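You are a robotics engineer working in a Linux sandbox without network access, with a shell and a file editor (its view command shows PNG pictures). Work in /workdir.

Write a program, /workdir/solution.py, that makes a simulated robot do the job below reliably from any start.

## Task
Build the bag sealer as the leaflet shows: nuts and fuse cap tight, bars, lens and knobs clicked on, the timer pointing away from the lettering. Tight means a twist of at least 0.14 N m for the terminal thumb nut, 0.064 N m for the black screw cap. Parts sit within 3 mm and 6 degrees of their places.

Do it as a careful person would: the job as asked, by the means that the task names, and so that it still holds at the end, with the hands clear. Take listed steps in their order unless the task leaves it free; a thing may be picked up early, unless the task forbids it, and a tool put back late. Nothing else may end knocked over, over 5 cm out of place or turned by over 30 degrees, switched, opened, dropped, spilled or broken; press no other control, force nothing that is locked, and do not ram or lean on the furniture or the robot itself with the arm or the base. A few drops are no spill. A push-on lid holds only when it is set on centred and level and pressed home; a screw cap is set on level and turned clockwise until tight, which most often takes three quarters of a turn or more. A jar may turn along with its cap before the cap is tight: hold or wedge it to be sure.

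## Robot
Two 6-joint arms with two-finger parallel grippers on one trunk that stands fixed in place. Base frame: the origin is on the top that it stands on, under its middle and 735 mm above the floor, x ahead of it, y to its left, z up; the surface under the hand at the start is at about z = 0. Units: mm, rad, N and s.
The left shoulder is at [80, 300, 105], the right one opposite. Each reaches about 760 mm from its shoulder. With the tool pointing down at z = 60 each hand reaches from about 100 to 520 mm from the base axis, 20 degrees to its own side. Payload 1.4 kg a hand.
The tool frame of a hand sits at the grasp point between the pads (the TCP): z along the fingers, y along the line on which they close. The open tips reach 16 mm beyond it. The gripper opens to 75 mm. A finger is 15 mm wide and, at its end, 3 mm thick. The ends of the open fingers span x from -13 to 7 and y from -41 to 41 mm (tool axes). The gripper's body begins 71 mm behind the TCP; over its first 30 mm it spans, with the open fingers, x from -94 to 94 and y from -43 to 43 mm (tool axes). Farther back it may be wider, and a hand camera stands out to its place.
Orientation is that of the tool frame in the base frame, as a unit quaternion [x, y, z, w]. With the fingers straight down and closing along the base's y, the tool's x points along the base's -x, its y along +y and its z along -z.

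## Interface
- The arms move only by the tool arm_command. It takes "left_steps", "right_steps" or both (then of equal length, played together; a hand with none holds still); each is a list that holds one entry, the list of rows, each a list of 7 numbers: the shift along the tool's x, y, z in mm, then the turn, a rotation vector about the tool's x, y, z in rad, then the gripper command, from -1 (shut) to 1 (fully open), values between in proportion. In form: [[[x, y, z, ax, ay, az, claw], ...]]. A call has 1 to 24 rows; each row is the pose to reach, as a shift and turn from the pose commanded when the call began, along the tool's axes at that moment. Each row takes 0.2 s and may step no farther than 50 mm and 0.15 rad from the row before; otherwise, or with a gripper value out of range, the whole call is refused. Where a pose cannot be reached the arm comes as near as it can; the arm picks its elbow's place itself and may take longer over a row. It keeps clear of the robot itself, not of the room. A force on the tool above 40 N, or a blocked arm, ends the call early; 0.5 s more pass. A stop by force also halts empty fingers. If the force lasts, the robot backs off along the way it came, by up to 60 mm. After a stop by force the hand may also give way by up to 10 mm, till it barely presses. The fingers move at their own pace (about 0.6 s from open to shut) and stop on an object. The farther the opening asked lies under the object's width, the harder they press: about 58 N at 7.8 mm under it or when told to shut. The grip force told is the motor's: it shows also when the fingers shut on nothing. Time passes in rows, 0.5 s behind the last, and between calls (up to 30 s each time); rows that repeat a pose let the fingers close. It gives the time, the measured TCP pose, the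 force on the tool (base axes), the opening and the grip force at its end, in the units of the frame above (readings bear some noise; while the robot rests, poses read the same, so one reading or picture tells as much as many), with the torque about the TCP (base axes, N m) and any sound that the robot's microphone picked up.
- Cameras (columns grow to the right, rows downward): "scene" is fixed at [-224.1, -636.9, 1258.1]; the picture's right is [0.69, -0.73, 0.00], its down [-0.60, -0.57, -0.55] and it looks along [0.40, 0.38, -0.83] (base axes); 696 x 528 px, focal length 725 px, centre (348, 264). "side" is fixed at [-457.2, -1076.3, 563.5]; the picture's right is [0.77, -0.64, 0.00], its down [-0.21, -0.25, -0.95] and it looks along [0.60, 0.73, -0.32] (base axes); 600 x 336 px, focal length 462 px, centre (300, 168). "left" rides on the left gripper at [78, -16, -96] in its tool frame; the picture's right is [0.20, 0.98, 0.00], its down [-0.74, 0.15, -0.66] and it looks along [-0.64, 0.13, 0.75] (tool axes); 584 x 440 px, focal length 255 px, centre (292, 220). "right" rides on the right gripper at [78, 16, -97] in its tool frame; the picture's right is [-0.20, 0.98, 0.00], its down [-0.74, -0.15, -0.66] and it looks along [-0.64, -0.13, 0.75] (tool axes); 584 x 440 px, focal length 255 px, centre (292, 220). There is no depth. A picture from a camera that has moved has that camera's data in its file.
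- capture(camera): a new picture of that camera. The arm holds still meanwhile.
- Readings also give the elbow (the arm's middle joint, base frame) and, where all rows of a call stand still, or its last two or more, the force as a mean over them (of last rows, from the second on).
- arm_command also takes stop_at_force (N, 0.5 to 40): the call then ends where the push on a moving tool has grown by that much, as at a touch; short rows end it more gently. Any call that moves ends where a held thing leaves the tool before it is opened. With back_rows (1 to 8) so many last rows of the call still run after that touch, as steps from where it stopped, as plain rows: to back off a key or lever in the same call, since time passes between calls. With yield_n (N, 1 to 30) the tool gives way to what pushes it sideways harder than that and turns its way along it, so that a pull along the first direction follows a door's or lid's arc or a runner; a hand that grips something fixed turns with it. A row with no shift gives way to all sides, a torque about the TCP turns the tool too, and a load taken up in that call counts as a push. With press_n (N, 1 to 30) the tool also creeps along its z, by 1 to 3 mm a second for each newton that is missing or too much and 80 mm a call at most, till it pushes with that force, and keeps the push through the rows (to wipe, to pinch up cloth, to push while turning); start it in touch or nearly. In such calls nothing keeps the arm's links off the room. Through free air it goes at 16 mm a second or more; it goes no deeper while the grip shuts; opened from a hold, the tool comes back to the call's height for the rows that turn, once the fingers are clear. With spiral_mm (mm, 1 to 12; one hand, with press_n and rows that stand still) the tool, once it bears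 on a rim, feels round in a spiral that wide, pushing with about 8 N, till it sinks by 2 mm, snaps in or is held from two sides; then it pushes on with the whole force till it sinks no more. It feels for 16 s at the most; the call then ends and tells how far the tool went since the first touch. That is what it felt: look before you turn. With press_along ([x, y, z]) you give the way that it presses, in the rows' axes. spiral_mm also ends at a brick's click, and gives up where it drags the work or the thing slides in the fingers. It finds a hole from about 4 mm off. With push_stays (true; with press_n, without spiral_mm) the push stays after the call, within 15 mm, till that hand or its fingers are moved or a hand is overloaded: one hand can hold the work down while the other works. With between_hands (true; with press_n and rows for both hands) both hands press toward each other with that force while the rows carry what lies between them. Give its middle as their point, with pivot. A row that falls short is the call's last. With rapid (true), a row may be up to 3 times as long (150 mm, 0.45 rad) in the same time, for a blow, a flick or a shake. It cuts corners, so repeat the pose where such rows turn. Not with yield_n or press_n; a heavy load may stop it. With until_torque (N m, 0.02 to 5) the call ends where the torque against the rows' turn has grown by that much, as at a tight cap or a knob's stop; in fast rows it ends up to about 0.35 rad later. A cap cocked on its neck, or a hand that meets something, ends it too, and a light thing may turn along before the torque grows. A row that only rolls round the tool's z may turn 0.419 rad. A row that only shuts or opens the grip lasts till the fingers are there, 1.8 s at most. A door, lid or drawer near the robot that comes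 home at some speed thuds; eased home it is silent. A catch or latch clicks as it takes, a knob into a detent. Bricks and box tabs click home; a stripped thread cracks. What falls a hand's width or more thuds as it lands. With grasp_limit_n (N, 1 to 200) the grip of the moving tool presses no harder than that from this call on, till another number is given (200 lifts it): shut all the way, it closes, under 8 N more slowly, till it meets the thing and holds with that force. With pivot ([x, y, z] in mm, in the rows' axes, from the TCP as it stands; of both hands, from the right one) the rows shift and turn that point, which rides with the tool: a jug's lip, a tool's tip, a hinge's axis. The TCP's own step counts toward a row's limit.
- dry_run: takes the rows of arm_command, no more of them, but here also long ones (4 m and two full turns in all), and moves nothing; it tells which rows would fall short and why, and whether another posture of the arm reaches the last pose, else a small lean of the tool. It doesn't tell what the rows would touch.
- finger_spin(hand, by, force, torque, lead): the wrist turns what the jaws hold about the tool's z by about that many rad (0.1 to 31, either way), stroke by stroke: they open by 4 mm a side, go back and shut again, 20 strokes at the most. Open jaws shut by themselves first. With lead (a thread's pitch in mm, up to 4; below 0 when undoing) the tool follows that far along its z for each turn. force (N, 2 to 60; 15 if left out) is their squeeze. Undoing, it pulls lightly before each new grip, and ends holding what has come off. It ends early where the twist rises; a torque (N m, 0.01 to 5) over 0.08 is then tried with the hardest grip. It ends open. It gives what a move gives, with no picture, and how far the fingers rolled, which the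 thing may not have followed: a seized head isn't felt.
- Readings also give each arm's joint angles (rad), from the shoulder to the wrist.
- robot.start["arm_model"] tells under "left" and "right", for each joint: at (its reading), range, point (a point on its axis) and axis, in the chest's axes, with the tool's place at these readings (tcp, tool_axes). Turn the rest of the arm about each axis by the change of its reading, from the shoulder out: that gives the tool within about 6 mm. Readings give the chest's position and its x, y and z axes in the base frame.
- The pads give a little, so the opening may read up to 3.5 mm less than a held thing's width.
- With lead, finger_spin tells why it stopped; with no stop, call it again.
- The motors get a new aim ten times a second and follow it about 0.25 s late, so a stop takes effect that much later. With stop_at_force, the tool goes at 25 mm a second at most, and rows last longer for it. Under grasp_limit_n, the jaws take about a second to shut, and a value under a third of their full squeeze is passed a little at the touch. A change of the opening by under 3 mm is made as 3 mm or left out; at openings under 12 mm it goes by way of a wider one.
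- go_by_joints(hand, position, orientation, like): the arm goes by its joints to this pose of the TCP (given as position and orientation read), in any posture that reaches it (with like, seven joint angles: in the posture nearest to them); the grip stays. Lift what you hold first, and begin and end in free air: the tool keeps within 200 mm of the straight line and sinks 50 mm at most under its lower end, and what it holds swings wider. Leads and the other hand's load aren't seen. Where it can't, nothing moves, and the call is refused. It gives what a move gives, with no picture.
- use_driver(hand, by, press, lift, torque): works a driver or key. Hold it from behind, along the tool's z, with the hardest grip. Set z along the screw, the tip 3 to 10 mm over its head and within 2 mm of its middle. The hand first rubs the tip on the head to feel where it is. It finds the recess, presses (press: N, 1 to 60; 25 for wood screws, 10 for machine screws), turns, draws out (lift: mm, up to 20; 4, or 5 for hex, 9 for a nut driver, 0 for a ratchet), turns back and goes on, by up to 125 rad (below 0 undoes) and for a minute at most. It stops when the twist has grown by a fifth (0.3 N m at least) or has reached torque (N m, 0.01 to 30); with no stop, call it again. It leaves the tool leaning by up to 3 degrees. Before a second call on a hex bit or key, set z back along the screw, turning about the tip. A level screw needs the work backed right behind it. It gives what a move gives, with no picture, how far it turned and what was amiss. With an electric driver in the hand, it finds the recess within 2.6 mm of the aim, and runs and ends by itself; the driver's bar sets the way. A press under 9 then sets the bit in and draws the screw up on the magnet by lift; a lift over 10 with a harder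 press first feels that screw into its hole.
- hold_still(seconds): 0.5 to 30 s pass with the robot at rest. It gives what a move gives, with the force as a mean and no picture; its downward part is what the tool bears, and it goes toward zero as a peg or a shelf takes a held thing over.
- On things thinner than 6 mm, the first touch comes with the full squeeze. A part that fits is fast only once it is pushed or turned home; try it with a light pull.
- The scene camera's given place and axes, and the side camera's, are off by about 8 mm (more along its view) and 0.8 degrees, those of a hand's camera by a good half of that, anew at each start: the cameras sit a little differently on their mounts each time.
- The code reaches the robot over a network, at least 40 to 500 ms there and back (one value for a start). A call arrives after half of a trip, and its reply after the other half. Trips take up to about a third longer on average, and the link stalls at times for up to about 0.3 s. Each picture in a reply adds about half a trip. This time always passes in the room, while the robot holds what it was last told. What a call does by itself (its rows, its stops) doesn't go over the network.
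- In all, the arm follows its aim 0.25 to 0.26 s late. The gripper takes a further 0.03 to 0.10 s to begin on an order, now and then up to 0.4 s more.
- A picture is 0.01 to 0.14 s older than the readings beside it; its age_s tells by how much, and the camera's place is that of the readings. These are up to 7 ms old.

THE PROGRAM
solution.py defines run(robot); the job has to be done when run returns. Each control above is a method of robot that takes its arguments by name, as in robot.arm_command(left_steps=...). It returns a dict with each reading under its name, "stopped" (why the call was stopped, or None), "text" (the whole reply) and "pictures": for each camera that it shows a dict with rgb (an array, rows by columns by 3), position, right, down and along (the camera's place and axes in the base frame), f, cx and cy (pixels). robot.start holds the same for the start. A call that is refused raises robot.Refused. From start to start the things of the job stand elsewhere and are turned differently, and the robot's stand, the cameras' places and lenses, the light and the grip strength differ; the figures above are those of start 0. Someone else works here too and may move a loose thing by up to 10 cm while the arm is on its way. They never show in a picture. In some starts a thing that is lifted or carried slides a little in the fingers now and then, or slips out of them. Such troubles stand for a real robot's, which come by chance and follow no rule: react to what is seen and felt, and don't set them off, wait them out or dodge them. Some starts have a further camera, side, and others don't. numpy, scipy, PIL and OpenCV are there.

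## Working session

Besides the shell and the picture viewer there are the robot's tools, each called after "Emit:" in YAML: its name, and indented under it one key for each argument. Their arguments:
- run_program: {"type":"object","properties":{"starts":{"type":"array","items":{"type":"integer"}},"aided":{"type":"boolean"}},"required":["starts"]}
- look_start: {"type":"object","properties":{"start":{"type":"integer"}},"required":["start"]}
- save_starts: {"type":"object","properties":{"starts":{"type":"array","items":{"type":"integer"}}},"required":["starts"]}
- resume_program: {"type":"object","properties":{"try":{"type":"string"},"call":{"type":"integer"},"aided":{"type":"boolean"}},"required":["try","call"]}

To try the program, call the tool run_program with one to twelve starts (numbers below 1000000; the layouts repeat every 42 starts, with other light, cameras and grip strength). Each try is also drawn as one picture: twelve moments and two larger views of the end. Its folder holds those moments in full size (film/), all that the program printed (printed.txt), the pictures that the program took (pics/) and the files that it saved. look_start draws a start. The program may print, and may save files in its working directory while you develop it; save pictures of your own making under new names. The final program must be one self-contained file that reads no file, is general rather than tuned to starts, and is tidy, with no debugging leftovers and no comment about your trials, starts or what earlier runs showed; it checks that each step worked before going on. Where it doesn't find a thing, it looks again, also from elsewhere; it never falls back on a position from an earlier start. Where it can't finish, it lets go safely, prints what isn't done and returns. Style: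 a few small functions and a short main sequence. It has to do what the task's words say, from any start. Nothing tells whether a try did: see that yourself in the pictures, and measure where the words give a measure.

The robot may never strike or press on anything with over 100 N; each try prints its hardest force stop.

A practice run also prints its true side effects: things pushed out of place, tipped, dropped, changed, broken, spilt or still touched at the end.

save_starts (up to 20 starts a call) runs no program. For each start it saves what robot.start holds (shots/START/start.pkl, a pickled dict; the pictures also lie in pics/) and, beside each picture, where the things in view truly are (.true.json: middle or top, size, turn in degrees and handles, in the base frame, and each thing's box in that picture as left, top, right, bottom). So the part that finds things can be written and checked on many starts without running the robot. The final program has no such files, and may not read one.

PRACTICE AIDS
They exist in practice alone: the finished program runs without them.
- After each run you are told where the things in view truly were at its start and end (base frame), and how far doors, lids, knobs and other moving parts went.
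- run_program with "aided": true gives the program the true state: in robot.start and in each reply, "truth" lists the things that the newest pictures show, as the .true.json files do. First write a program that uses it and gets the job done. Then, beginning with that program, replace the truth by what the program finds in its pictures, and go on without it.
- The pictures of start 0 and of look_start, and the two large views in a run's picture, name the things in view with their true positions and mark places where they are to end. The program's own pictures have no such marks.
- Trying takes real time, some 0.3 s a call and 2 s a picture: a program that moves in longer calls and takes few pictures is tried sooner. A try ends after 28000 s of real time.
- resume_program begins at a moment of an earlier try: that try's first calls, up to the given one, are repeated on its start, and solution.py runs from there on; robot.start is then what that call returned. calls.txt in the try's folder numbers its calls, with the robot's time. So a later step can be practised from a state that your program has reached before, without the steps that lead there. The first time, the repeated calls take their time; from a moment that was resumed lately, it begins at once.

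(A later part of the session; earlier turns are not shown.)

```bash
cd /workdir && wc -l src/*.py && cat src/a_geom.py src/b_kin.py
```

```text
  145 src/a_geom.py
   62 src/b_kin.py
  202 src/c_see.py
   91 src/d_models.py
   42 src/e1.py
   10 src/e2.py
   27 src/e3.py
   35 src/e_cal.py
  123 src/f_arm.py
  110 src/g_plan.py
   25 src/x_arm0.py
   56 src/x_core.py
   53 src/x_dev.py
   10 src/x_log.py
    5 src/x_truth.py
   94 src/x_vis0.py
 1090 total
"""Builds the bag sealer with two soft arms, guided by the hand cameras."""
import functools
import itertools
from dataclasses import dataclass

import cv2
import numpy as np
from scipy.linalg import block_diag
from scipy.spatial import ConvexHull
from scipy.spatial.transform import Rotation

# ---------------------------------------------------------------- poses (4 x 4, mm)

X, Y, Z = np.eye(3)
rad = np.radians
norm = np.linalg.norm
inv = np.linalg.inv


def unit(v):
    return v / np.maximum(norm(v, axis=-1, keepdims=True), 1e-9)


def pose(shift=(0, 0, 0), turn=(0, 0, 0)):
    """A pose from a shift and a rotation vector, or many from many."""
    shift, turn = np.broadcast_arrays(shift, np.asarray(turn, float))
    T = np.zeros(shift.shape[:-1] + (4, 4))
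    T[..., :3, :3] = Rotation.from_rotvec(turn.reshape(-1, 3).copy()).as_matrix().reshape(turn.shape + (3,))
    T[..., :3, 3], T[..., 3, 3] = shift, 1
    return T


def at(x=0.0, y=0.0, z=0.0):
    return pose(np.stack(np.broadcast_arrays(x, y, z), -1))


def turn(axis, degrees):
    return pose(turn=np.multiply.outer(rad(degrees), axis))


def place(T, points):
    """Points moved by a pose, or by each of many poses."""
    shift = T[:3, 3] if T.ndim == 2 else T[..., None, :3, 3]
    return np.asarray(points, float) @ T[..., :3, :3].swapaxes(-1, -2) + shift


def twist(T):
    """Shift and rotation vector of a pose: the reverse of pose()."""
    return np.r_[T[:3, 3], Rotation.from_matrix(T[:3, :3]).as_rotvec()]


def moved(T, step):
    return T @ pose(step[..., :3], step[..., 3:])


def adjoint(T):
    """Takes a twist from the frame T to the frame that T is given in."""
    R = T[..., :3, :3]
    return np.block([[R, np.cross(T[..., :3, 3:], R, axis=-2)], [np.zeros_like(R), R]])


def doubt(mm, degrees, frame=np.eye(4)):
    """Covariance of a pose that may be shifted along and turned about the axes of a frame."""
    root = adjoint(frame) * np.r_[np.ones(3) * mm, np.ones(3) * rad(degrees)]
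    return root @ root.T


def angle(u, v):
    return np.degrees(np.arccos(np.clip(unit(u) @ unit(v), -1, 1)))


# ---------------------------------------------------------------- shapes made of convex solids

class Solid:
    """The convex hull of some points, in one of the colours."""

    def __init__(self, points, colour):
        self.points, self.colour = np.asarray(points, float), colour
        hull = ConvexHull(self.points)
        face, corner = np.nonzero(hull.neighbors > np.arange(len(hull.neighbors))[:, None])
        normals = np.stack([hull.equations[face, :3], hull.equations[hull.neighbors[face, corner], :3]], 1)
        ends = np.stack([hull.simplices[face, (corner + k) % 3] for k in (1, 2)], 1)
        bent = (normals[:, 0] * normals[:, 1]).sum(1) < 0.99999
        self.ends, self.normals = ends[bent], normals[bent]
        self.planes = np.unique(hull.equations.round(5), axis=0)


def box(xs, ys, zs, colour, fillet=0.0, frame=np.eye(4)):
    corners = np.array(list(itertools.product(xs, ys, zs)), float)
    if fillet:
        out = np.sign(corners - corners.mean(0))
        ball = unit(np.array([d for d in itertools.product((0, 1), repeat=3) if any(d)], float))
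        corners = (corners[:, None] + fillet * out[:, None] * (ball - 1)).reshape(-1, 3)
    return Solid(place(frame, corners), colour)


def lathe(profile, colour, frame=np.eye(4), sides=20):
    """A solid of revolution about the frame's z, from (radius, z) pairs."""
    a = np.arange(sides) * 2 * np.pi / sides
    grow = 1 + (np.pi / sides) ** 2 / 3
    rings = [np.c_[grow * r * np.cos(a), grow * r * np.sin(a), np.full(sides, z)] for r, z in profile]
    return Solid(place(frame, np.vstack(rings)), colour)


def rod(radius, z0, z1, colour, frame=np.eye(4)):
    return lathe([(radius, z0), (radius, z1)], colour, frame, 12 if radius < 4 else 20)


class Shape:
    """A rigid thing made of solids, in its own frame."""

    def __init__(self, solids):
        self.solids = solids
        self.points = np.vstack([s.points for s in solids])
        first = np.cumsum([0] + [len(s.points) for s in solids])
        self.ends = np.vstack([s.ends + k for s, k in zip(solids, first)])
        self.normals = np.vstack([s.normals for s in solids])
        self.owner = np.concatenate([np.full(len(s.ends), k) for k, s in enumerate(solids)])
        self.colours = np.array([s.colour for s in solids])
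        self.crease = (self.normals[:, 0] * self.normals[:, 1]).sum(1) < 0.6
        self.lo = np.array([s.points.min(0) for s in solids])
        self.hi = np.array([s.points.max(0) for s in solids])

    def cast(self, eye, targets):
        """Where the rays from eye first hit (1 is at the target), and which solid."""
        rays = targets - eye
        first, hit = np.full(len(rays), np.inf), np.full(len(rays), -1)
        slope = 1 / np.where(np.abs(rays) < 1e-9, 1e-9, rays)
        a, b = (self.lo - eye)[:, None] * slope, (self.hi - eye)[:, None] * slope
        near = np.minimum(a, b).max(2) <= np.maximum(a, b).min(2)
        for k in np.flatnonzero(near.any(1)):
            planes, i = self.solids[k].planes, np.flatnonzero(near[k])
            rate = rays[i] @ planes[:, :3].T
            t = -(planes[:, :3] @ eye + planes[:, 3]) / np.where(np.abs(rate) < 1e-9, 1e-9, rate)
            enter = np.where(rate < -1e-9, t, -np.inf).max(1)
            good = (enter <= np.where(rate >= -1e-9, t, np.inf).min(1)) & (enter > 0) & (enter < first[i])
            first[i[good]], hit[i[good]] = enter[good], k
        return first, hit

    def sample(self, spacing):
        """Points along the edges."""
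        a, b = self.points[self.ends.T]
        counts = np.ceil(norm(b - a, axis=1) / spacing).astype(int) + 1
        points = np.vstack([np.linspace(p, q, n) for p, q, n in zip(a, b, counts)])
        return points[np.unique(np.round(points * 2 / spacing), axis=0, return_index=True)[1]]


# ---------------------------------------------------------------- kinematics

JOINTS = [0, 1, 3, 4, 5, 6]
DOWN = turn(Y, 180)


class Chain:
    """One arm: a swivel, three parallel joints and a wrist of two crossing axes."""

    def __init__(self, model, chest):
        self.zero = np.array(model["at"])[JOINTS]
        self.limits = np.array(model["range"])[JOINTS]
        self.axes = unit(np.array(model["axis"])[JOINTS])
        self.points = np.array(model["point"])[JOINTS] + chest
        self.tool = pose(np.add(model["tcp"], chest), Rotation.from_matrix(np.transpose(model["tool_axes"])).as_rotvec())
        square = np.r_[0, self.zero[1:4], np.pi / 2, 0]
        self.tool, self.axes, self.points = self.links(square)
        self.zero = square
        along = np.linalg.lstsq(np.c_[self.axes[4], -self.axes[5]], self.points[5] - self.points[4], rcond=None)[0]
        self.wrist = self.points[4] + along[0] * self.axes[4]

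    def links(self, q):
        """The tool's pose, and each joint's axis and a point on it."""
        T, axes, points = np.broadcast_to(np.eye(4), q.shape[:-1] + (4, 4)), [], []
        for axis, point, change in zip(self.axes, self.points, (q - self.zero).T):
            axes.append(T[..., :3, :3] @ axis)
            points.append(T[..., :3, :3] @ point + T[..., :3, 3])
            T = T @ pose(point, np.multiply.outer(change, axis)) @ pose(-point)
        return T @ self.tool, np.stack(axes, -2), np.stack(points, -2)

    def jacobian(self, q):
        """Twist of the tool, in its own axes, for each joint."""
        T, axes, points = self.links(q)
        R = T[..., :3, :3]
        return np.concatenate([np.cross(axes, T[..., None, :3, 3] - points) @ R, axes @ R], -1).swapaxes(-1, -2)

    def forward(self, q):
        return self.links(q)[0]

    def solve(self, poses):
        """Joint angles for many poses, and how far each is inside the joints' ranges."""
        M = np.reshape(poses, (-1, 4, 4)) @ inv(self.tool)
        wrist = M[:, :3, :3] @ self.wrist + M[:, :3, 3]
        out = wrist - self.points[0]
        swivel = np.arctan2(out[:, 1], out[:, 0])
        R = (pose(turn=np.outer(-swivel, Z)) @ M)[:, :3, :3]
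        basis = Rotation.from_matrix(np.c_[self.axes[4], self.axes[1], np.cross(self.axes[4], self.axes[1])])
        pitch, lean, roll = (basis.inv() * Rotation.from_matrix(R) * basis).as_euler("YXZ").T
        flat = lambda v: v[..., 0] - 1j * v[..., 2]
        shoulder, elbow, hand = flat(self.points[1:4] - self.points[0])
        reach = np.hypot(out[:, 0], out[:, 1]) - 1j * out[:, 2] - shoulder
        reach -= (flat(self.wrist - self.points[0]) - hand) * np.exp(1j * pitch)
        upper, fore = elbow - shoulder, hand - elbow
        cosine = (abs(reach) ** 2 - abs(upper) ** 2 - abs(fore) ** 2) / (2 * abs(upper * fore))
        bend = np.arccos(np.clip(cosine, -1, 1)) - np.angle(fore / upper)
        lift = np.angle(reach / (upper + fore * np.exp(1j * bend)))
        roll *= np.sign(basis.apply(Z) @ self.axes[5])
        q = self.zero + np.c_[swivel * self.axes[0, 2], lift, bend, pitch - lift - bend, lean, roll]
        room = np.minimum(q - self.limits[:, 0], self.limits[:, 1] - q).min(1)
        return q, np.minimum(room, 3 * (1 - abs(cosine)))
```

```bash
cd /workdir && cat src/c_see.py src/d_models.py
```

```text
# ---------------------------------------------------------------- colours

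TABLE = np.array([130.0, 106.0, 80.0])
# darkest tone, lightest tone and tolerance, under a light that shows the table top as TABLE
TONES = np.array([
    [50, 40, 28, 200, 168, 130, 7],
    [22, 40, 42, 100, 172, 184, 9],
    [8, 8, 8, 80, 78, 76, 7],
    [25, 24, 22, 255, 252, 248, 16],
    [26, 17, 3, 245, 190, 65, 13],
    [90, 86, 80, 265, 255, 240, 8],
    [22, 28, 38, 100, 122, 150, 7],
    [65, 66, 65, 215, 220, 220, 7],
    [54, 35, 17, 210, 150, 90, 7],
    [95, 52, 27, 255, 172, 102, 12],
    [90, 48, 8, 240, 138, 25, 12],
    [70, 20, 17, 215, 62, 52, 12],
    [90, 85, 75, 245, 234, 213, 6]], np.float32)
WOOD, TEAL, BLACK, STEEL, BRASS, WHITE, BLUE, GREY, TAN, COPPER, ORANGE, RED, CREAM = range(len(TONES))


def mismatch(rgb, colour):
    """How far pixels are from a colour, in units of its tolerance."""
    tone = TONES[colour]
    span, rest = tone[..., 3:6] - tone[..., :3], rgb - tone[..., :3]
    share = np.clip((rest * span).sum(-1) / (span * span).sum(-1), 0, 1)
    return norm(rest - share[..., None] * span, axis=-1) / tone[..., 6] * 160 / (rgb.max(-1) + 40)


def likeness(rgb, colour):
    return 1 / (1 + (mismatch(rgb, colour) / 1.6) ** 4)


def table_tone(rgb):
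    """The colour of the wood in a picture, if it shows enough of it."""
    pixels = rgb[::4, ::4].reshape(-1, 3).astype(float)
    red, green, blue = np.log(pixels + 12).T
    wood = (abs(red - green - 0.24) < 0.14) & (abs(blue - green + 0.32) < 0.18)
    return [np.median(pixels[wood], 0)] if wood.mean() > 0.1 else []


# ---------------------------------------------------------------- fitting shapes to pictures

class View:
    """A picture, the pose of its camera, and the things that stand before the lens."""

    def __init__(self, picture, gain, T, near=()):
        self.rgb = cv2.GaussianBlur(picture["rgb"].astype(np.float32), (0, 0), 0.6) * gain.astype(np.float32)
        self.f, self.centre = picture["f"], np.array([picture["cx"], picture["cy"]]) - 0.5
        self.size = np.array(self.rgb.shape[1::-1]) * [1, 0.76]
        self.T, self.near = T, list(near)

    def pixels(self, points):
        """The pixels of points in the base frame, and whether the picture takes them in."""
        C = place(inv(self.T), points)
        uv = self.f * C[..., :2] / np.maximum(C[..., 2:], 5.0) + self.centre
        return uv, (C[..., 2] > 20) & (uv > 3).all(-1) & (uv < self.size - 4).all(-1)

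    def colours(self, uv):
        uv = uv.astype(np.float32)
        return cv2.remap(self.rgb, uv[..., 0], uv[..., 1], cv2.INTER_LINEAR, borderMode=cv2.BORDER_REPLICATE)

    def cast(self, things, points):
        """What the camera sees toward each point: how many mm beyond it, and in which colour."""
        eye = self.T[:3, 3]
        first, colour = np.full(len(points), np.inf), np.full(len(points), WOOD)
        for shape, T in things + [(shape, self.T @ U) for shape, U in self.near]:
            share, solid = shape.cast(place(inv(T), eye), place(inv(T), points))
            colour = np.where(share < first, shape.colours[solid], colour)
            first = np.minimum(first, share)
        return (first - 1) * norm(points - eye, axis=1), colour


def outline(view, shape, T, count):
    """Points on the edges of a shape that face the camera: their edges and places."""
    eye = inv(T)[:3] @ view.T[:, 3]
    a, b = shape.points[shape.ends.T]
    facing = ((eye - a)[:, None] * shape.normals).sum(2) > 0
    edge = np.flatnonzero((facing[:, 0] != facing[:, 1]) | (facing.all(1) & shape.crease))
    a, b = a[edge], b[edge]
    sight = (a + b) / 2 - eye
    length = view.f * norm(np.cross(b - a, sight), axis=1) / (sight * sight).sum(1)
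    total = np.cumsum(length)
    spacing = max(1.5, total[-1] / count)
    marks = np.arange(spacing / 2, total[-1], spacing)
    k = np.searchsorted(total, marks)
    points = place(T, a[k] + (b - a)[k] * ((total[k] - marks) / length[k])[:, None])
    shown = view.pixels(points)[1]
    return edge[k][shown], points[shown]


class Edges:
    """The visible edge points of a shape, and where across each the picture shows an edge of that kind."""

    def __init__(self, view, shape, T, others, reach, count):
        edge, points = outline(view, shape, T, count)
        sight = points - view.T[:3, 3]
        along = np.diff(shape.points[shape.ends[edge]], axis=1)[:, 0] @ T[:3, :3].T
        out = unit(np.cross(along, sight))
        out *= np.where((out * (shape.normals[edge].sum(1) @ T[:3, :3].T)).sum(1) < 0, -1, 1)[:, None]
        pixel = sight @ view.T[:3, 2:3] / view.f
        things = [(shape, T), *others]
        clear = view.cast(things, points)[0] > -0.7
        beyond, behind = view.cast(things, points + 1.5 * pixel * out)
        keep = clear & (beyond > -8)
        self.edge, self.points, pixel, out = edge[keep], points[keep], pixel[keep], out[keep]
        self.offset = self.weight = np.zeros((0, 1))
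        across = out @ view.T[:3, :2]
        self.slope = out / pixel / norm(across, axis=1, keepdims=True)
        if len(out):
            self.search(view, unit(across), shape.colours[shape.owner[self.edge]], behind[keep], reach)

    def search(self, view, across, inside, outside, reach):
        steps = np.arange(-reach - 2, reach + 2.1, 0.5)
        line = view.pixels(self.points)[0][:, None] + steps[:, None] * across[:, None]
        aside = (across[:, ::-1] * [1, -1])[:, None]
        rgb = sum(view.colours(line + k * aside) for k in (-0.8, 0, 0.8)) / 3
        change = norm(rgb[:, 2:] - rgb[:, :-2], axis=2)[:, 2:-2]
        before, here, after = change[:, :-2], change[:, 1:-1], change[:, 2:]
        offset = steps[4:-4] + 0.25 * (before - after) / np.minimum(before - 2 * here + after, -1e-6)
        strength = np.clip(here / (rgb[:, 4:-4].mean(2) + 25) / 0.12, 0, 1) ** 1.5 * ((here >= before) & (here > after))
        mirror = (inside == STEEL) & (outside != STEEL)
        wrong = mismatch(rgb, np.where(mirror, outside, inside)[:, None])
        inner, outer = wrong[:, :-8], wrong[:, 8:]
        inner, outer = np.where(mirror[:, None], (outer, inner), (inner, outer))
        border = np.clip(1.6 * (outer - inner) / (outer + 1), 0, 1)
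        crease = 0.5 / (1 + (np.maximum(inner, outer) / 2.5) ** 4)
        weight = strength * np.where((inside == outside)[:, None], crease, np.maximum(border, 0.2 * crease))
        best = np.argsort(-weight + 1e-3 * abs(steps[4:-4]), axis=1)[:, :8]
        self.offset, self.weight = np.take_along_axis(offset, best, 1), np.take_along_axis(weight, best, 1)

    def pull(self, shift, blur):
        """Where each point should lie, given its present shift in pixels, and how sure that is."""
        weight = self.weight * np.exp(-0.5 * (np.clip((self.offset - shift[:, None]) / blur, -9, 9)) ** 2)
        total = weight.sum(1)
        return (weight * self.offset).sum(1) / (total + 1e-12), total / (total + 0.2)


@dataclass
class Sight:
    """A shape in a picture. H tells how the numbers sought move it; it may also be off by slack."""
    view: View
    shape: Shape
    T: np.ndarray
    others: list
    H: np.ndarray
    slack: np.ndarray


@dataclass
class Fit:
    step: np.ndarray
    cov: np.ndarray
    support: float
    points: int
    T: np.ndarray = None


def align(sights, cov, count=500, blur=20.0):
    """The step of the numbers sought that lays the shapes' edges on those of the pictures, from coarse to fine."""
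    steps, eye = np.zeros((len(sights), 6)), np.eye(6)
    blur = np.clip(max(image_doubt(s.shape, s.T, s.H @ cov @ s.H.T + s.slack, s.view) for s in sights), 1.0, blur)
    while True:
        poses = [moved(s.T, step) for s, step in zip(sights, steps)]
        edges = [Edges(s.view, s.shape, T, s.others, int(2.5 * blur) + 1, count) for s, T in zip(sights, poses)]
        slopes = [np.c_[e.slope @ s.T[:3, :3], np.cross(e.points - T[:3, 3], e.slope) @ s.T[:3, :3]]
                  for s, e, T in zip(sights, edges, poses)]
        start, last = steps.copy(), blur < 1.5
        for blur in np.geomspace(blur, max(0.8, blur / 2.5), 7):
            terms, sure = [], []
            for s, e, J, step, base in zip(sights, edges, slopes, steps, start):
                target, weight = e.pull(J @ (step - base), blur)
                sure.append(weight)
                weighted = J.T * weight / max(1.0, blur) ** 2
                terms.append(np.linalg.solve(eye + weighted @ J @ s.slack, weighted @ np.c_[J, target + J @ base]))
            after = cov @ np.linalg.inv(np.eye(len(cov)) + sum(s.H.T @ t[:, :6] @ s.H for s, t in zip(sights, terms)) @ cov)
            common = after @ sum(s.H.T @ t[:, 6] for s, t in zip(sights, terms))
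            steps = np.array([s.H @ common + s.slack @ (t[:, 6] - t[:, :6] @ s.H @ common) for s, t in zip(sights, terms)])
        if last:
            sure = np.concatenate(sure)
            return Fit(common, after, sure.sum() / (len(sure) + 5), len(sure))


def fit(shape, T, cov, views, others=(), slack=(0, 0), count=500):
    """The pose near T at which the pictures show a shape; each camera may be off by slack (mm, degrees)."""
    found = align([Sight(view, shape, T, others, np.eye(6), doubt(*slack, inv(T) @ view.T)) for view in views], cov, count)
    found.T = moved(T, found.step)
    return found


def image_doubt(shape, T, cov, view):
    """By about how many pixels a pose's doubt moves the shape in a picture."""
    points = shape.points[view.pixels(place(T, shape.points))[1]][::7]
    if not len(points):
        return 0.0
    values, vectors = np.linalg.eigh(cov)
    roots = (vectors * np.sqrt(np.abs(values))).T
    here = view.pixels(place(T, points))[0]
    shifts = np.array([view.pixels(place(moved(T, root), points))[0] - here for root in roots])
    return np.sqrt(np.median((shifts ** 2).sum((0, 2))) / 2)


# ---------------------------------------------------------------- the gripper and the things of the job

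def fingers(gap, grow=0.0):
    """Two wedges, from sections: z, back x, offset of the pad, thickness."""
    sections = [(15.8 + grow, -4.5, 0, 2.6), (10.5, -9.7, 0, 3.9), (-8.5, -25.4, 0.65, 5.9), (-53, -68, 4.9, 20.1), (-61.5, -76, 5.15, 20.2)]
    shape = Shape([Solid([(x, side * (gap / 2 + y), z) for z, back, pad, thick in sections[k:k + 2]
                          for x, y in ((6 + grow, pad - grow), (6 + grow, pad + thick + grow),
                                       (back - grow, 0.77 * pad - grow), (back - grow, pad + 0.7 * thick + grow))], BLACK)
                   for side in (-1, 1) for k in range(4)])
    z = shape.points[shape.ends, 2]
    shape.crease &= (abs(z[:, 0] - z[:, 1]) > 1) | (z.max(1) < -61)
    return shape


DECK = 62.0
SEAL, HINGE = at(68, 12, DECK), at(-150, 12, DECK + 30)
SPRING_PEG, HOLDER, LAMP, DIAL = at(-48, 12, DECK), at(-40, -37, DECK), at(12, -40, DECK), at(-98, -33, DECK)
SOCKET = at(-65, -80)


def body_shape():
    """The sealer's body: x runs from the hinge to the seal, and the lettering faces -y."""
    solids = [box((-175, 175), (-54.85, 54.85), (3.1, DECK), TEAL, 4.1),
              lathe([(4.7, 0), (4.7, 14.2), (3.6, 17.7)], STEEL, SPRING_PEG),
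              rod(10.9, 0, 5.2, BLACK, HOLDER), rod(7, 5.2, 19.2, BLACK, HOLDER),
              lathe([(4.4, 0), (4.4, 6), (3, 8.8)], CREAM, LAMP),
              rod(6, 0, 1.8, STEEL, DIAL), lathe([(2.85, 1.8), (2.85, 10.2), (2, 12.6)], STEEL, DIAL, 12)]
    for k in range(8):
        half = 1.0 if k else 1.6
        solids.append(box((16.1, 20.8), (-half, half), (0, 0.3), WHITE, frame=DIAL @ turn(Z, 90 - k * 270 / 7)))
    cheek = [(13.7 * np.cos(a), 13.7 * np.sin(a)) for a in np.linspace(0, np.pi, 11)] + [(-13.7, -30), (13.7, -30)]
    saddle = [(0, -30), (0, -17.1), (9.8, -7.1), (16.9, -7.1), (16.9, -30)]
    for half in (np.eye(4), turn(Z, 180)):
        seal, hinge = SEAL @ half, HINGE @ half
        solids += [box((-50, 50), (16.1, 26.5), (0, 1.4), STEEL, frame=seal),
                   box((65.55, 68.45), (-10.3, 10.3), (0, 6.4), STEEL, frame=seal),
                   rod(6.9, 0, 15.7, BRASS, seal @ at(82)), rod(2.3, 15.7, 32.2, BRASS, seal @ at(82)),
                   Solid(place(hinge, [(x, y, z) for x, z in cheek for y in (13.75, 19.55)]), TEAL),
                   Solid(place(hinge, [(x, y, z) for x, z in saddle for y in (-13.6, 13.6)]), TEAL)]
        for side in (-1, 1):
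            solids += [box((55.8, 65.55), (7.75 * side, 10.3 * side), (0, 6.4), STEEL, frame=seal),
                       lathe([(2.05, 1.4), (2.05, 9.3), (1.2, 11.2)], STEEL, seal @ at(36 * side, 18.8), 12)]
    return Shape(solids)


def tray_outline(colour):
    """Only the outline of a tray, since its rim shows several lines close together."""
    shape = Shape([box((-105, 105), (-120, 120), (0, 11), colour, 1.2)])
    shape.crease[:] = False
    return shape


def tray_shape(colour):
    solids = [box((-104, 104), (-119, 119), (1, 6), colour)]
    for k in (-1, 1):
        solids += [box((-105, 105), (117 * k, 120 * k), (0, 11), colour), box((102 * k, 105 * k), (-120, 120), (0, 11), colour)]
    if colour == BLUE:
        solids += [box((x - 3, x + 3), (17, 47), (6, 15), BLUE) for x in (-50, 50)]
        solids += [rod(radius, 6, top, BLUE, at(x, -75)) for x, radius, top in ((-60, 1.7, 11), (0, 1.7, 11), (60, 4, 18))]
    else:
        solids += [box((50, 70), (y - 2, y + 2), (6, 15), GREY) for y in (-9, 16)] + [rod(8, 6, 14, GREY, SOCKET)]
    return Shape(solids)


def hole(radius, z, colour, frame=np.eye(4)):
    """The mouth of a hole, as a flat spot on a face."""
    return lathe([(radius, z - 0.15), (radius, z + 0.15)], colour, frame, 14)


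SIDES, ACROSS = (-1, 1), turn(X, 90)
SHAPES = {name: Shape(solids) for name, solids in {
    "insulator": [box((-64.9, 64.9), (-6.9, 6.9), (0.2, 15.9), WHITE)],
    "strip": [box((-75, 75), (-3.05, 3.05), (0.5, 1.1), STEEL), *(rod(7.7, 0.2, 3.6, COPPER, at(82 * k)) for k in SIDES),
              *(hole(3.65, 3.6, STEEL, at(82 * k)) for k in SIDES)],
    "nut": [rod(6, 0, 4.5, BRASS), rod(10.35, 4.5, 14, BRASS), hole(3.5, 14, BRASS)],
    "cover": [box((-54.1, 54.1), (-9.55, 9.55), (0.7, 19.6), TAN),
              *(box((-54.1, 54.1), (9.55 * k, 15.2 * k), (0.3, 0.9), TAN) for k in SIDES)],
    "bar": [box((-50, 50), (-7.8, 7.8), (0, 8), STEEL), box((-12.7, 12.7), (-4.7, 4.7), (6.5, 30), BLACK, 1.5),
            *(hole(3, 8, STEEL, at(36 * k)) for k in SIDES)],
    "spring": [rod(8.4, 0.5, 40.5, STEEL)],
    "fuse": [rod(2.9, 0, 6, STEEL), rod(2.85, 6, 26, CREAM), rod(2.9, 26, 32, STEEL)],
    "timer": [lathe([(13.95, 0), (13.95, 16.3), (13.3, 18)], CREAM), box((-0.95, 0.95), (2, 12), (17, 18.1), BLACK)],
    "lens": [lathe([(7.75, 0), (7.75, 10), (7.3, 12.5), (5.4, 15), (2, 16.4)], ORANGE), hole(5, 0, ORANGE)],
    "cap": [lathe([(11.55, 0.1), (11.55, 26.2), (10.75, 29.8)], BLACK)],
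    "lever": [box((5, 289.8), (-12.7, 12.7), (-5.9, 10.5), TEAL, 1.2), rod(12.1, -12.6, 12.6, TEAL, ACROSS),
              box((-39, -9), (-12.65, 12.65), (-2.2, 16.5), STEEL, 1.2),
              lathe([(4.8, 10.5), (4.8, 19.6), (4, 22.5)], STEEL, at(262), 12)],
    "pin": [rod(8.7, 0, 17.9, RED), lathe([(2.7, 0), (2.7, -43.5), (1.4, -45.9)], STEEL, sides=12)],
    "knob": [rod(9, 0, 17, BLACK), lathe([(14, 17), (19.45, 21.3), (19.45, 29.8), (17.05, 34)], BLACK)]}.items()}
```

```bash
cd /workdir && cat src/e_cal.py src/f_arm.py src/g_plan.py
```

```text
# ---------------------------------------------------------------- calibration of the arms on the things that stand still

FLAW_MEAN = np.r_[np.zeros(6), 0.006, 0.005, 0.014, 0, 0, -1, 0, -0.013, 0, np.zeros(6)]
FLAW_SIZE = np.r_[0.02, 0.01, 0.01, 0.035, 0.03, 0.04, [0.008] * 3, 5, 2.5, 1.2, 0.006, 0.006, 0.004, [0.7] * 3, [0.004] * 3]
PLAY = np.array([3.4, 1.2, 1.0, 1.2, 1.5, 2.3]) / 1000


def flaw_slopes(chain, q):
    """How joint offsets, sag and a displaced base or hand put the tool off its reading."""
    T, axes, points = chain.links(q)
    J = chain.jacobian(q)
    lever = (np.cross(Z, T[..., None, :3, 3] - points) * axes).sum(-1)[..., None, :] / 300
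    return np.concatenate([J, (J * lever)[..., 1:4], adjoint(inv(T) @ at(*chain.points[0, :2])), 0 * J + np.eye(6)], -1)


class Filter:
    """A Kalman filter over named groups of numbers."""

    def __init__(self):
        self.mean, self.cov, self.slots = np.zeros(0), np.zeros((0, 0)), {}

    def __getitem__(self, name):
        return self.mean[self.slots[name]]

    def add(self, name, mean, cov):
        self.slots[name] = slice(len(self.mean), len(self.mean) + len(mean))
        self.mean, self.cov = np.r_[self.mean, mean], block_diag(self.cov, cov)

    def slopes(self, **parts):
        H = np.zeros((6, len(self.mean)))
        for name, part in parts.items():
            H[:, self.slots[name]] = part
        return H


# ---------------------------------------------------------------- one arm

STICTION = np.array([8, 17, 11, 10, 13, 14]) / 1000


class Trouble(Exception):
    """A step did not work."""


class Arm:
    """An arm and its camera. Poses are true ones, except for read and aim, which are those of the motors."""

    def __init__(self, robot, side, flaws):
        self.robot, self.side, self.flaws = robot, side, flaws
        self.chain = Chain(robot.start["arm_model"][side], np.array(robot.start["chest position"]))
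        flaws.add(side, FLAW_MEAN, np.diag(FLAW_SIZE ** 2))
        self.claw, self.kicks = 1.0, 2.0 * np.array([STICTION, STICTION])
        self.note(robot.start)
        self.aim = self.read
        self.given = self.mount = inv(self.read) @ camera_pose(robot.start["pictures"][side])
        self.gain = np.ones(3)

    def note(self, reply):
        side = self.side
        self.q = np.array(reply[side + "_joint angles"])[JOINTS]
        self.read = pose(reply[side + "_position"], Rotation.from_quat(reply[side + "_orientation"]).as_rotvec())
        self.gap, self.reply = reply[side + "_finger_gap"], reply

    def flaw(self, q):
        return flaw_slopes(self.chain, q) @ self.flaws[self.side]

    @property
    def lag(self):
        return np.linalg.lstsq(self.chain.jacobian(self.q), twist(inv(self.read) @ self.aim), rcond=None)[0]

    @property
    def geared(self):
        """The reading, less the play of the gears toward the side that each motor pulls to."""
        return moved(self.read, -self.chain.jacobian(self.q) @ (PLAY * np.tanh(self.lag / 0.004)))

    @property
    def tool(self):
        return moved(self.geared, self.flaw(self.q))

    def solve(self, poses):
        """The joint readings that truly bring the tool to these poses, and the room that the joints have left."""
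        q, room = self.chain.solve(poses)
        for _ in range(2):
            q, room = self.chain.solve(poses @ inv(moved(np.eye(4), self.flaw(q))))
        return q, room

    def forward(self, q):
        return moved(self.chain.forward(q), self.flaw(q))

    def send(self, aims, **options):
        """Plays the aims as rows. True if all of them ran."""
        for first in range(0, len(aims), 24):
            rows = [[*map(float, twist(inv(self.aim) @ aim)), self.claw] for aim in aims[first:first + 24]]
            self.note(self.robot.arm_command(**{self.side + "_steps": [rows]}, **options))
            self.aim = aims[first:first + 24][-1]
            if self.reply["stopped"] or "out of reach" in self.reply["text"]:
                self.aim = self.read
                return False
        return True

    def follow(self, path, pace=30.0):
        """Goes through the joint angles of a path, easing in and out, at pace mm a row at most."""
        for goal in path:
            start = self.chain.solve(self.aim)[0][0]
            between = self.chain.forward(np.linspace(start, goal, 21))
            steps = np.array([twist(inv(a) @ b) for a, b in zip(between, between[1:])])
            rows = int(25 * max(norm(steps[:, :3], axis=1).max() / pace, norm(steps[:, 3:], axis=1).max() / 0.14)) + 1
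            share = np.arange(1, rows + 1) / rows
            share -= 0.22 * np.sin(2 * np.pi * share) / (2 * np.pi)
            if not self.send(self.chain.forward(start + np.outer(share, goal - start))):
                raise Trouble(f"the {self.side} arm was stopped on its way")

    def anchor(self):
        """Makes sure that the motors aim where they are thought to, which a stop or a press leaves in doubt."""
        self.note(self.robot.go_by_joints(hand=self.side, position=self.aim[:3, 3].tolist(),
                                          orientation=Rotation.from_matrix(self.aim[:3, :3]).as_quat().tolist()))

    def settle(self, goal, points, tolerance):
        """Brings points that ride with the tool to where they are at the goal: roughly, then across z with the wrist."""
        for _ in range(14):
            tool, J = self.tool, self.chain.jacobian(self.q)
            miss, error = place(goal, points) - place(tool, points), twist(inv(tool) @ goal)
            across = norm(miss[:, :2], axis=1).max()
            if across > 3.5 or abs(miss[:, 2]).max() > 2.2 or norm(error[3:]) > 0.035:
                change = np.linalg.lstsq(J, error, rcond=None)[0]
                self.nudge(change * (abs(change) > 0.003))
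            elif across > tolerance:
                moves = (J[:3, 3:].T[:, None] + np.cross(J[3:, 3:].T[:, None], points)) @ tool[:2, :3].T
                change = np.linalg.lstsq(np.vstack([moves.reshape(3, -1).T, np.diag([10, 10, 20])]),
                                         np.r_[miss[:, :2].ravel(), 0, 0, 0], rcond=None)[0]
                self.nudge(np.r_[0, 0, 0, change * (abs(change) > 0.0008)])
            else:
                return True
        return False

    def nudge(self, change):
        """Turns the joints a little: by leading them past their friction, or for the least steps by a short kick."""
        J, before, way, lag = self.chain.jacobian(self.q), self.geared, np.sign(change), self.lag
        side, small = (change > 0).astype(int), (abs(change) < 0.006) & (change != 0)
        rest = np.where((change == 0) & (abs(lag) < 0.5 * STICTION), lag, change)
        lead = rest + ~small * way * STICTION
        kick = np.where(small, way * self.kicks[side, range(6)] + 2.5 * change, lead)
        self.send(moved(self.read, np.array([kick, lead, lead, rest, rest]) @ J.T))
        short = way * (change - np.linalg.lstsq(J, twist(inv(before) @ self.geared), rcond=None)[0])
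        self.kicks[side, range(6)] += small * np.clip(1.2 * short, -0.004, 0.004)

    def look(self):
        picture = self.robot.capture(camera=self.side)["pictures"][self.side]
        view = View(picture, self.gain, self.tool @ self.mount, [(fingers(self.gap, 0.7), inv(self.mount))])
        view.arm, view.read, view.slopes = self, self.geared, flaw_slopes(self.chain, self.q)
        return view


def camera_pose(picture):
    axes = np.transpose([picture[name] for name in ("right", "down", "along")])
    return pose(picture["position"], Rotation.from_matrix(axes).as_rotvec())


# ---------------------------------------------------------------- the parts and how each may be held

@dataclass(eq=False)
class Thing:
    """Something on the table. For a part: its width in the jaws, the points to hold it by, and its symmetry."""
    name: str
    shape: Shape
    width: float = 0.0
    holds: list = ()
    turns: int = 24
    squeeze: float = 30.0
    T: np.ndarray = None
    fixed: bool = False

    def __post_init__(self):
        self.points = self.shape.sample(5)
        self.middle = (self.shape.points.min(0) + self.shape.points.max(0)) / 2
        self.long = np.ptp(self.shape.points[:, 0]) > 90
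        self.symmetries = turn(Z, np.arange(self.turns) * 360 / self.turns)
        rolls = [0] if self.turns > 1 else [0, 180] if self.long else range(0, 360, 15)
        tilts = np.arange(-30, 31, 7.5) if self.name == "lever" else np.arange(-180, 180, 7.5)
        self.grips = np.array(list(itertools.product(range(len(self.holds)), rolls, tilts, (7, 11)))).reshape(-1, 4)

    def contact(self, grip):
        return np.array(self.holds, float)[grip[..., 0].astype(int)]

    def tools(self, grip):
        """The tool's pose on the part for a grip: which hold, roll, tilt about the closing line, and how near the tips."""
        return pose(self.contact(grip)) @ turn(Z, grip[..., 1]) @ turn(Y, grip[..., 2] + 180) @ at(1, 0, -grip[..., 3])


def parts():
    along = lambda z, *xs: [(x, 0, z) for x in xs]
    table = [("insulator", 14, along(10.5, 0, -22, 22), 2, 30), ("strip", 6, along(0.8, 0, -25, 25), 2, 15),
             ("nut", 20.7, along(10, 0), 24, 30), ("nut", 20.7, along(10, 0), 24, 30),
             ("cover", 19, along(13.5, 0, -20, 20), 2, 15), ("bar", 9.4, along(25, 0), 2, 58), ("bar", 9.4, along(25, 0), 2, 58),
             ("spring", 17, along(31, 0), 24, 15), ("fuse", 6, along(27, 0), 24, 15), ("timer", 28, along(11, 0), 1, 58),
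             ("lens", 15.5, along(7.5, 0), 24, 40), ("cap", 23, along(20, 0), 24, 30), ("lever", 25.4, along(3.5, 60, 40, 85), 1, 58),
             ("pin", 17.4, along(11, 0), 24, 58), ("knob", 39, along(26, 0), 24, 58)]
    return [Thing(name, SHAPES[name], *rest) for name, *rest in table]


# ---------------------------------------------------------------- free room

BULK = Shape([*(box((-94, 94), (y, y + 21.5), (-101, -71), BLACK) for y in (-43, 0, 21.5)), box((-94, 100), (-55, 55), (-130, -101), BLACK),
              lathe([(30, -225), (62, -190), (62, -145)], BLACK, at(-44), 8)]).sample(14)


@functools.cache
def finger_points(gap):
    return fingers(gap).sample(3.5)


class Ground:
    """The heights of the things on the table, in cells of 1 mm."""
    corner, size = np.array([-150, -750]), np.array([950, 1550])

    def __init__(self, things):
        self.grown = {0: np.zeros(self.size, np.float32)}
        for thing in things:
            for solid in thing.shape.solids:
                ends = place(thing.T, solid.points)[:, :2] - self.corner
                (x0, y0), (x1, y1) = np.clip([ends.min(0) - 1, ends.max(0) + 2], 0, self.size).astype(int)
                a, b, c, d = np.float32(solid.planes @ inv(thing.T) @ at(*self.corner)).T[..., None, None]
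                x, y = np.ogrid[x0:x1, y0:y1]
                level = -(a * np.float32(x) + b * np.float32(y) + d) / np.where(abs(c) < 1e-4, 1e-4, c)
                upper = c.ravel() > -1e-4
                top, cells = level[upper].min(0), self.grown[0][x0:x1, y0:y1]
                np.maximum(cells, np.where(top >= level[~upper].max(0), top, 0), out=cells)

    def gap(self, points, margin):
        """How high the lowest of the points is over all that lies within the margin of it."""
        if margin not in self.grown:
            self.grown[margin] = cv2.dilate(self.grown[0], np.ones((2 * margin + 1,) * 2, np.uint8))
        cells = np.clip(points[..., :2] - self.corner + 0.5, 0, self.size - 1).astype(int)
        return (points[..., 2] - self.grown[margin][cells[..., 0], cells[..., 1]]).min(-1)

    def clearance(self, tools, gap, margin, load=None):
        """By how much the hand and its load keep the margin at each of the poses."""
        points = finger_points(round(gap)) if load is None else np.vstack([finger_points(round(gap)), load])
        bulk = max(margin, 7)
        return np.minimum(self.gap(place(tools, points), margin) - min(margin, 0.4 * margin + 1), self.gap(place(tools, BULK), bulk) - bulk)


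# ---------------------------------------------------------------- choosing grips and ways

def effort(arm, tools, ground, width):
    """How awkward each pose is for a hand that opens round something this wide; endless where it cannot be taken."""
    lean = np.degrees(np.arccos(np.clip(-tools[..., 2, 2], -1, 1)))
    cost = (lean / 30) ** 2 + (tools[..., 2, 1] / 0.25) ** 2
    good = (lean < 62) & (abs(tools[..., 2, 1]) < 0.6)
    if good.any():
        room = arm.chain.solve(tools[good] @ inv(moved(np.eye(4), arm.flaw(arm.chain.zero))))[1]
        cost[good] += (0.25 / np.maximum(room, 0.01)) ** 2
        good[good] = room > 0.09
    if good.any():
        tight = np.minimum(ground.clearance(tools[good], width, 1), ground.clearance(tools[good], width + 6, 1))
        cost[good] += 1.5 * (ground.clearance(tools[good], width + 12, 3) < 0) + 0.7 * (tight < 1.5)
        good[good] = tight > 0
    return np.where(good, cost, np.inf)


def options(arm, part, T, ground):
    """For each of a part's grips, the best pose of the tool on it where it lies at T, and its cost."""
    tools = (T @ part.symmetries)[None] @ part.tools(part.grips)[:, None]
    cost = effort(arm, tools, ground, part.width)
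    best = np.arange(len(cost)), cost.argmin(1)
    return tools[best], cost[best] + 0.25 * (part.grips[:, 0] > 0) + 0.3 * (part.grips[:, 3] > 8)
```

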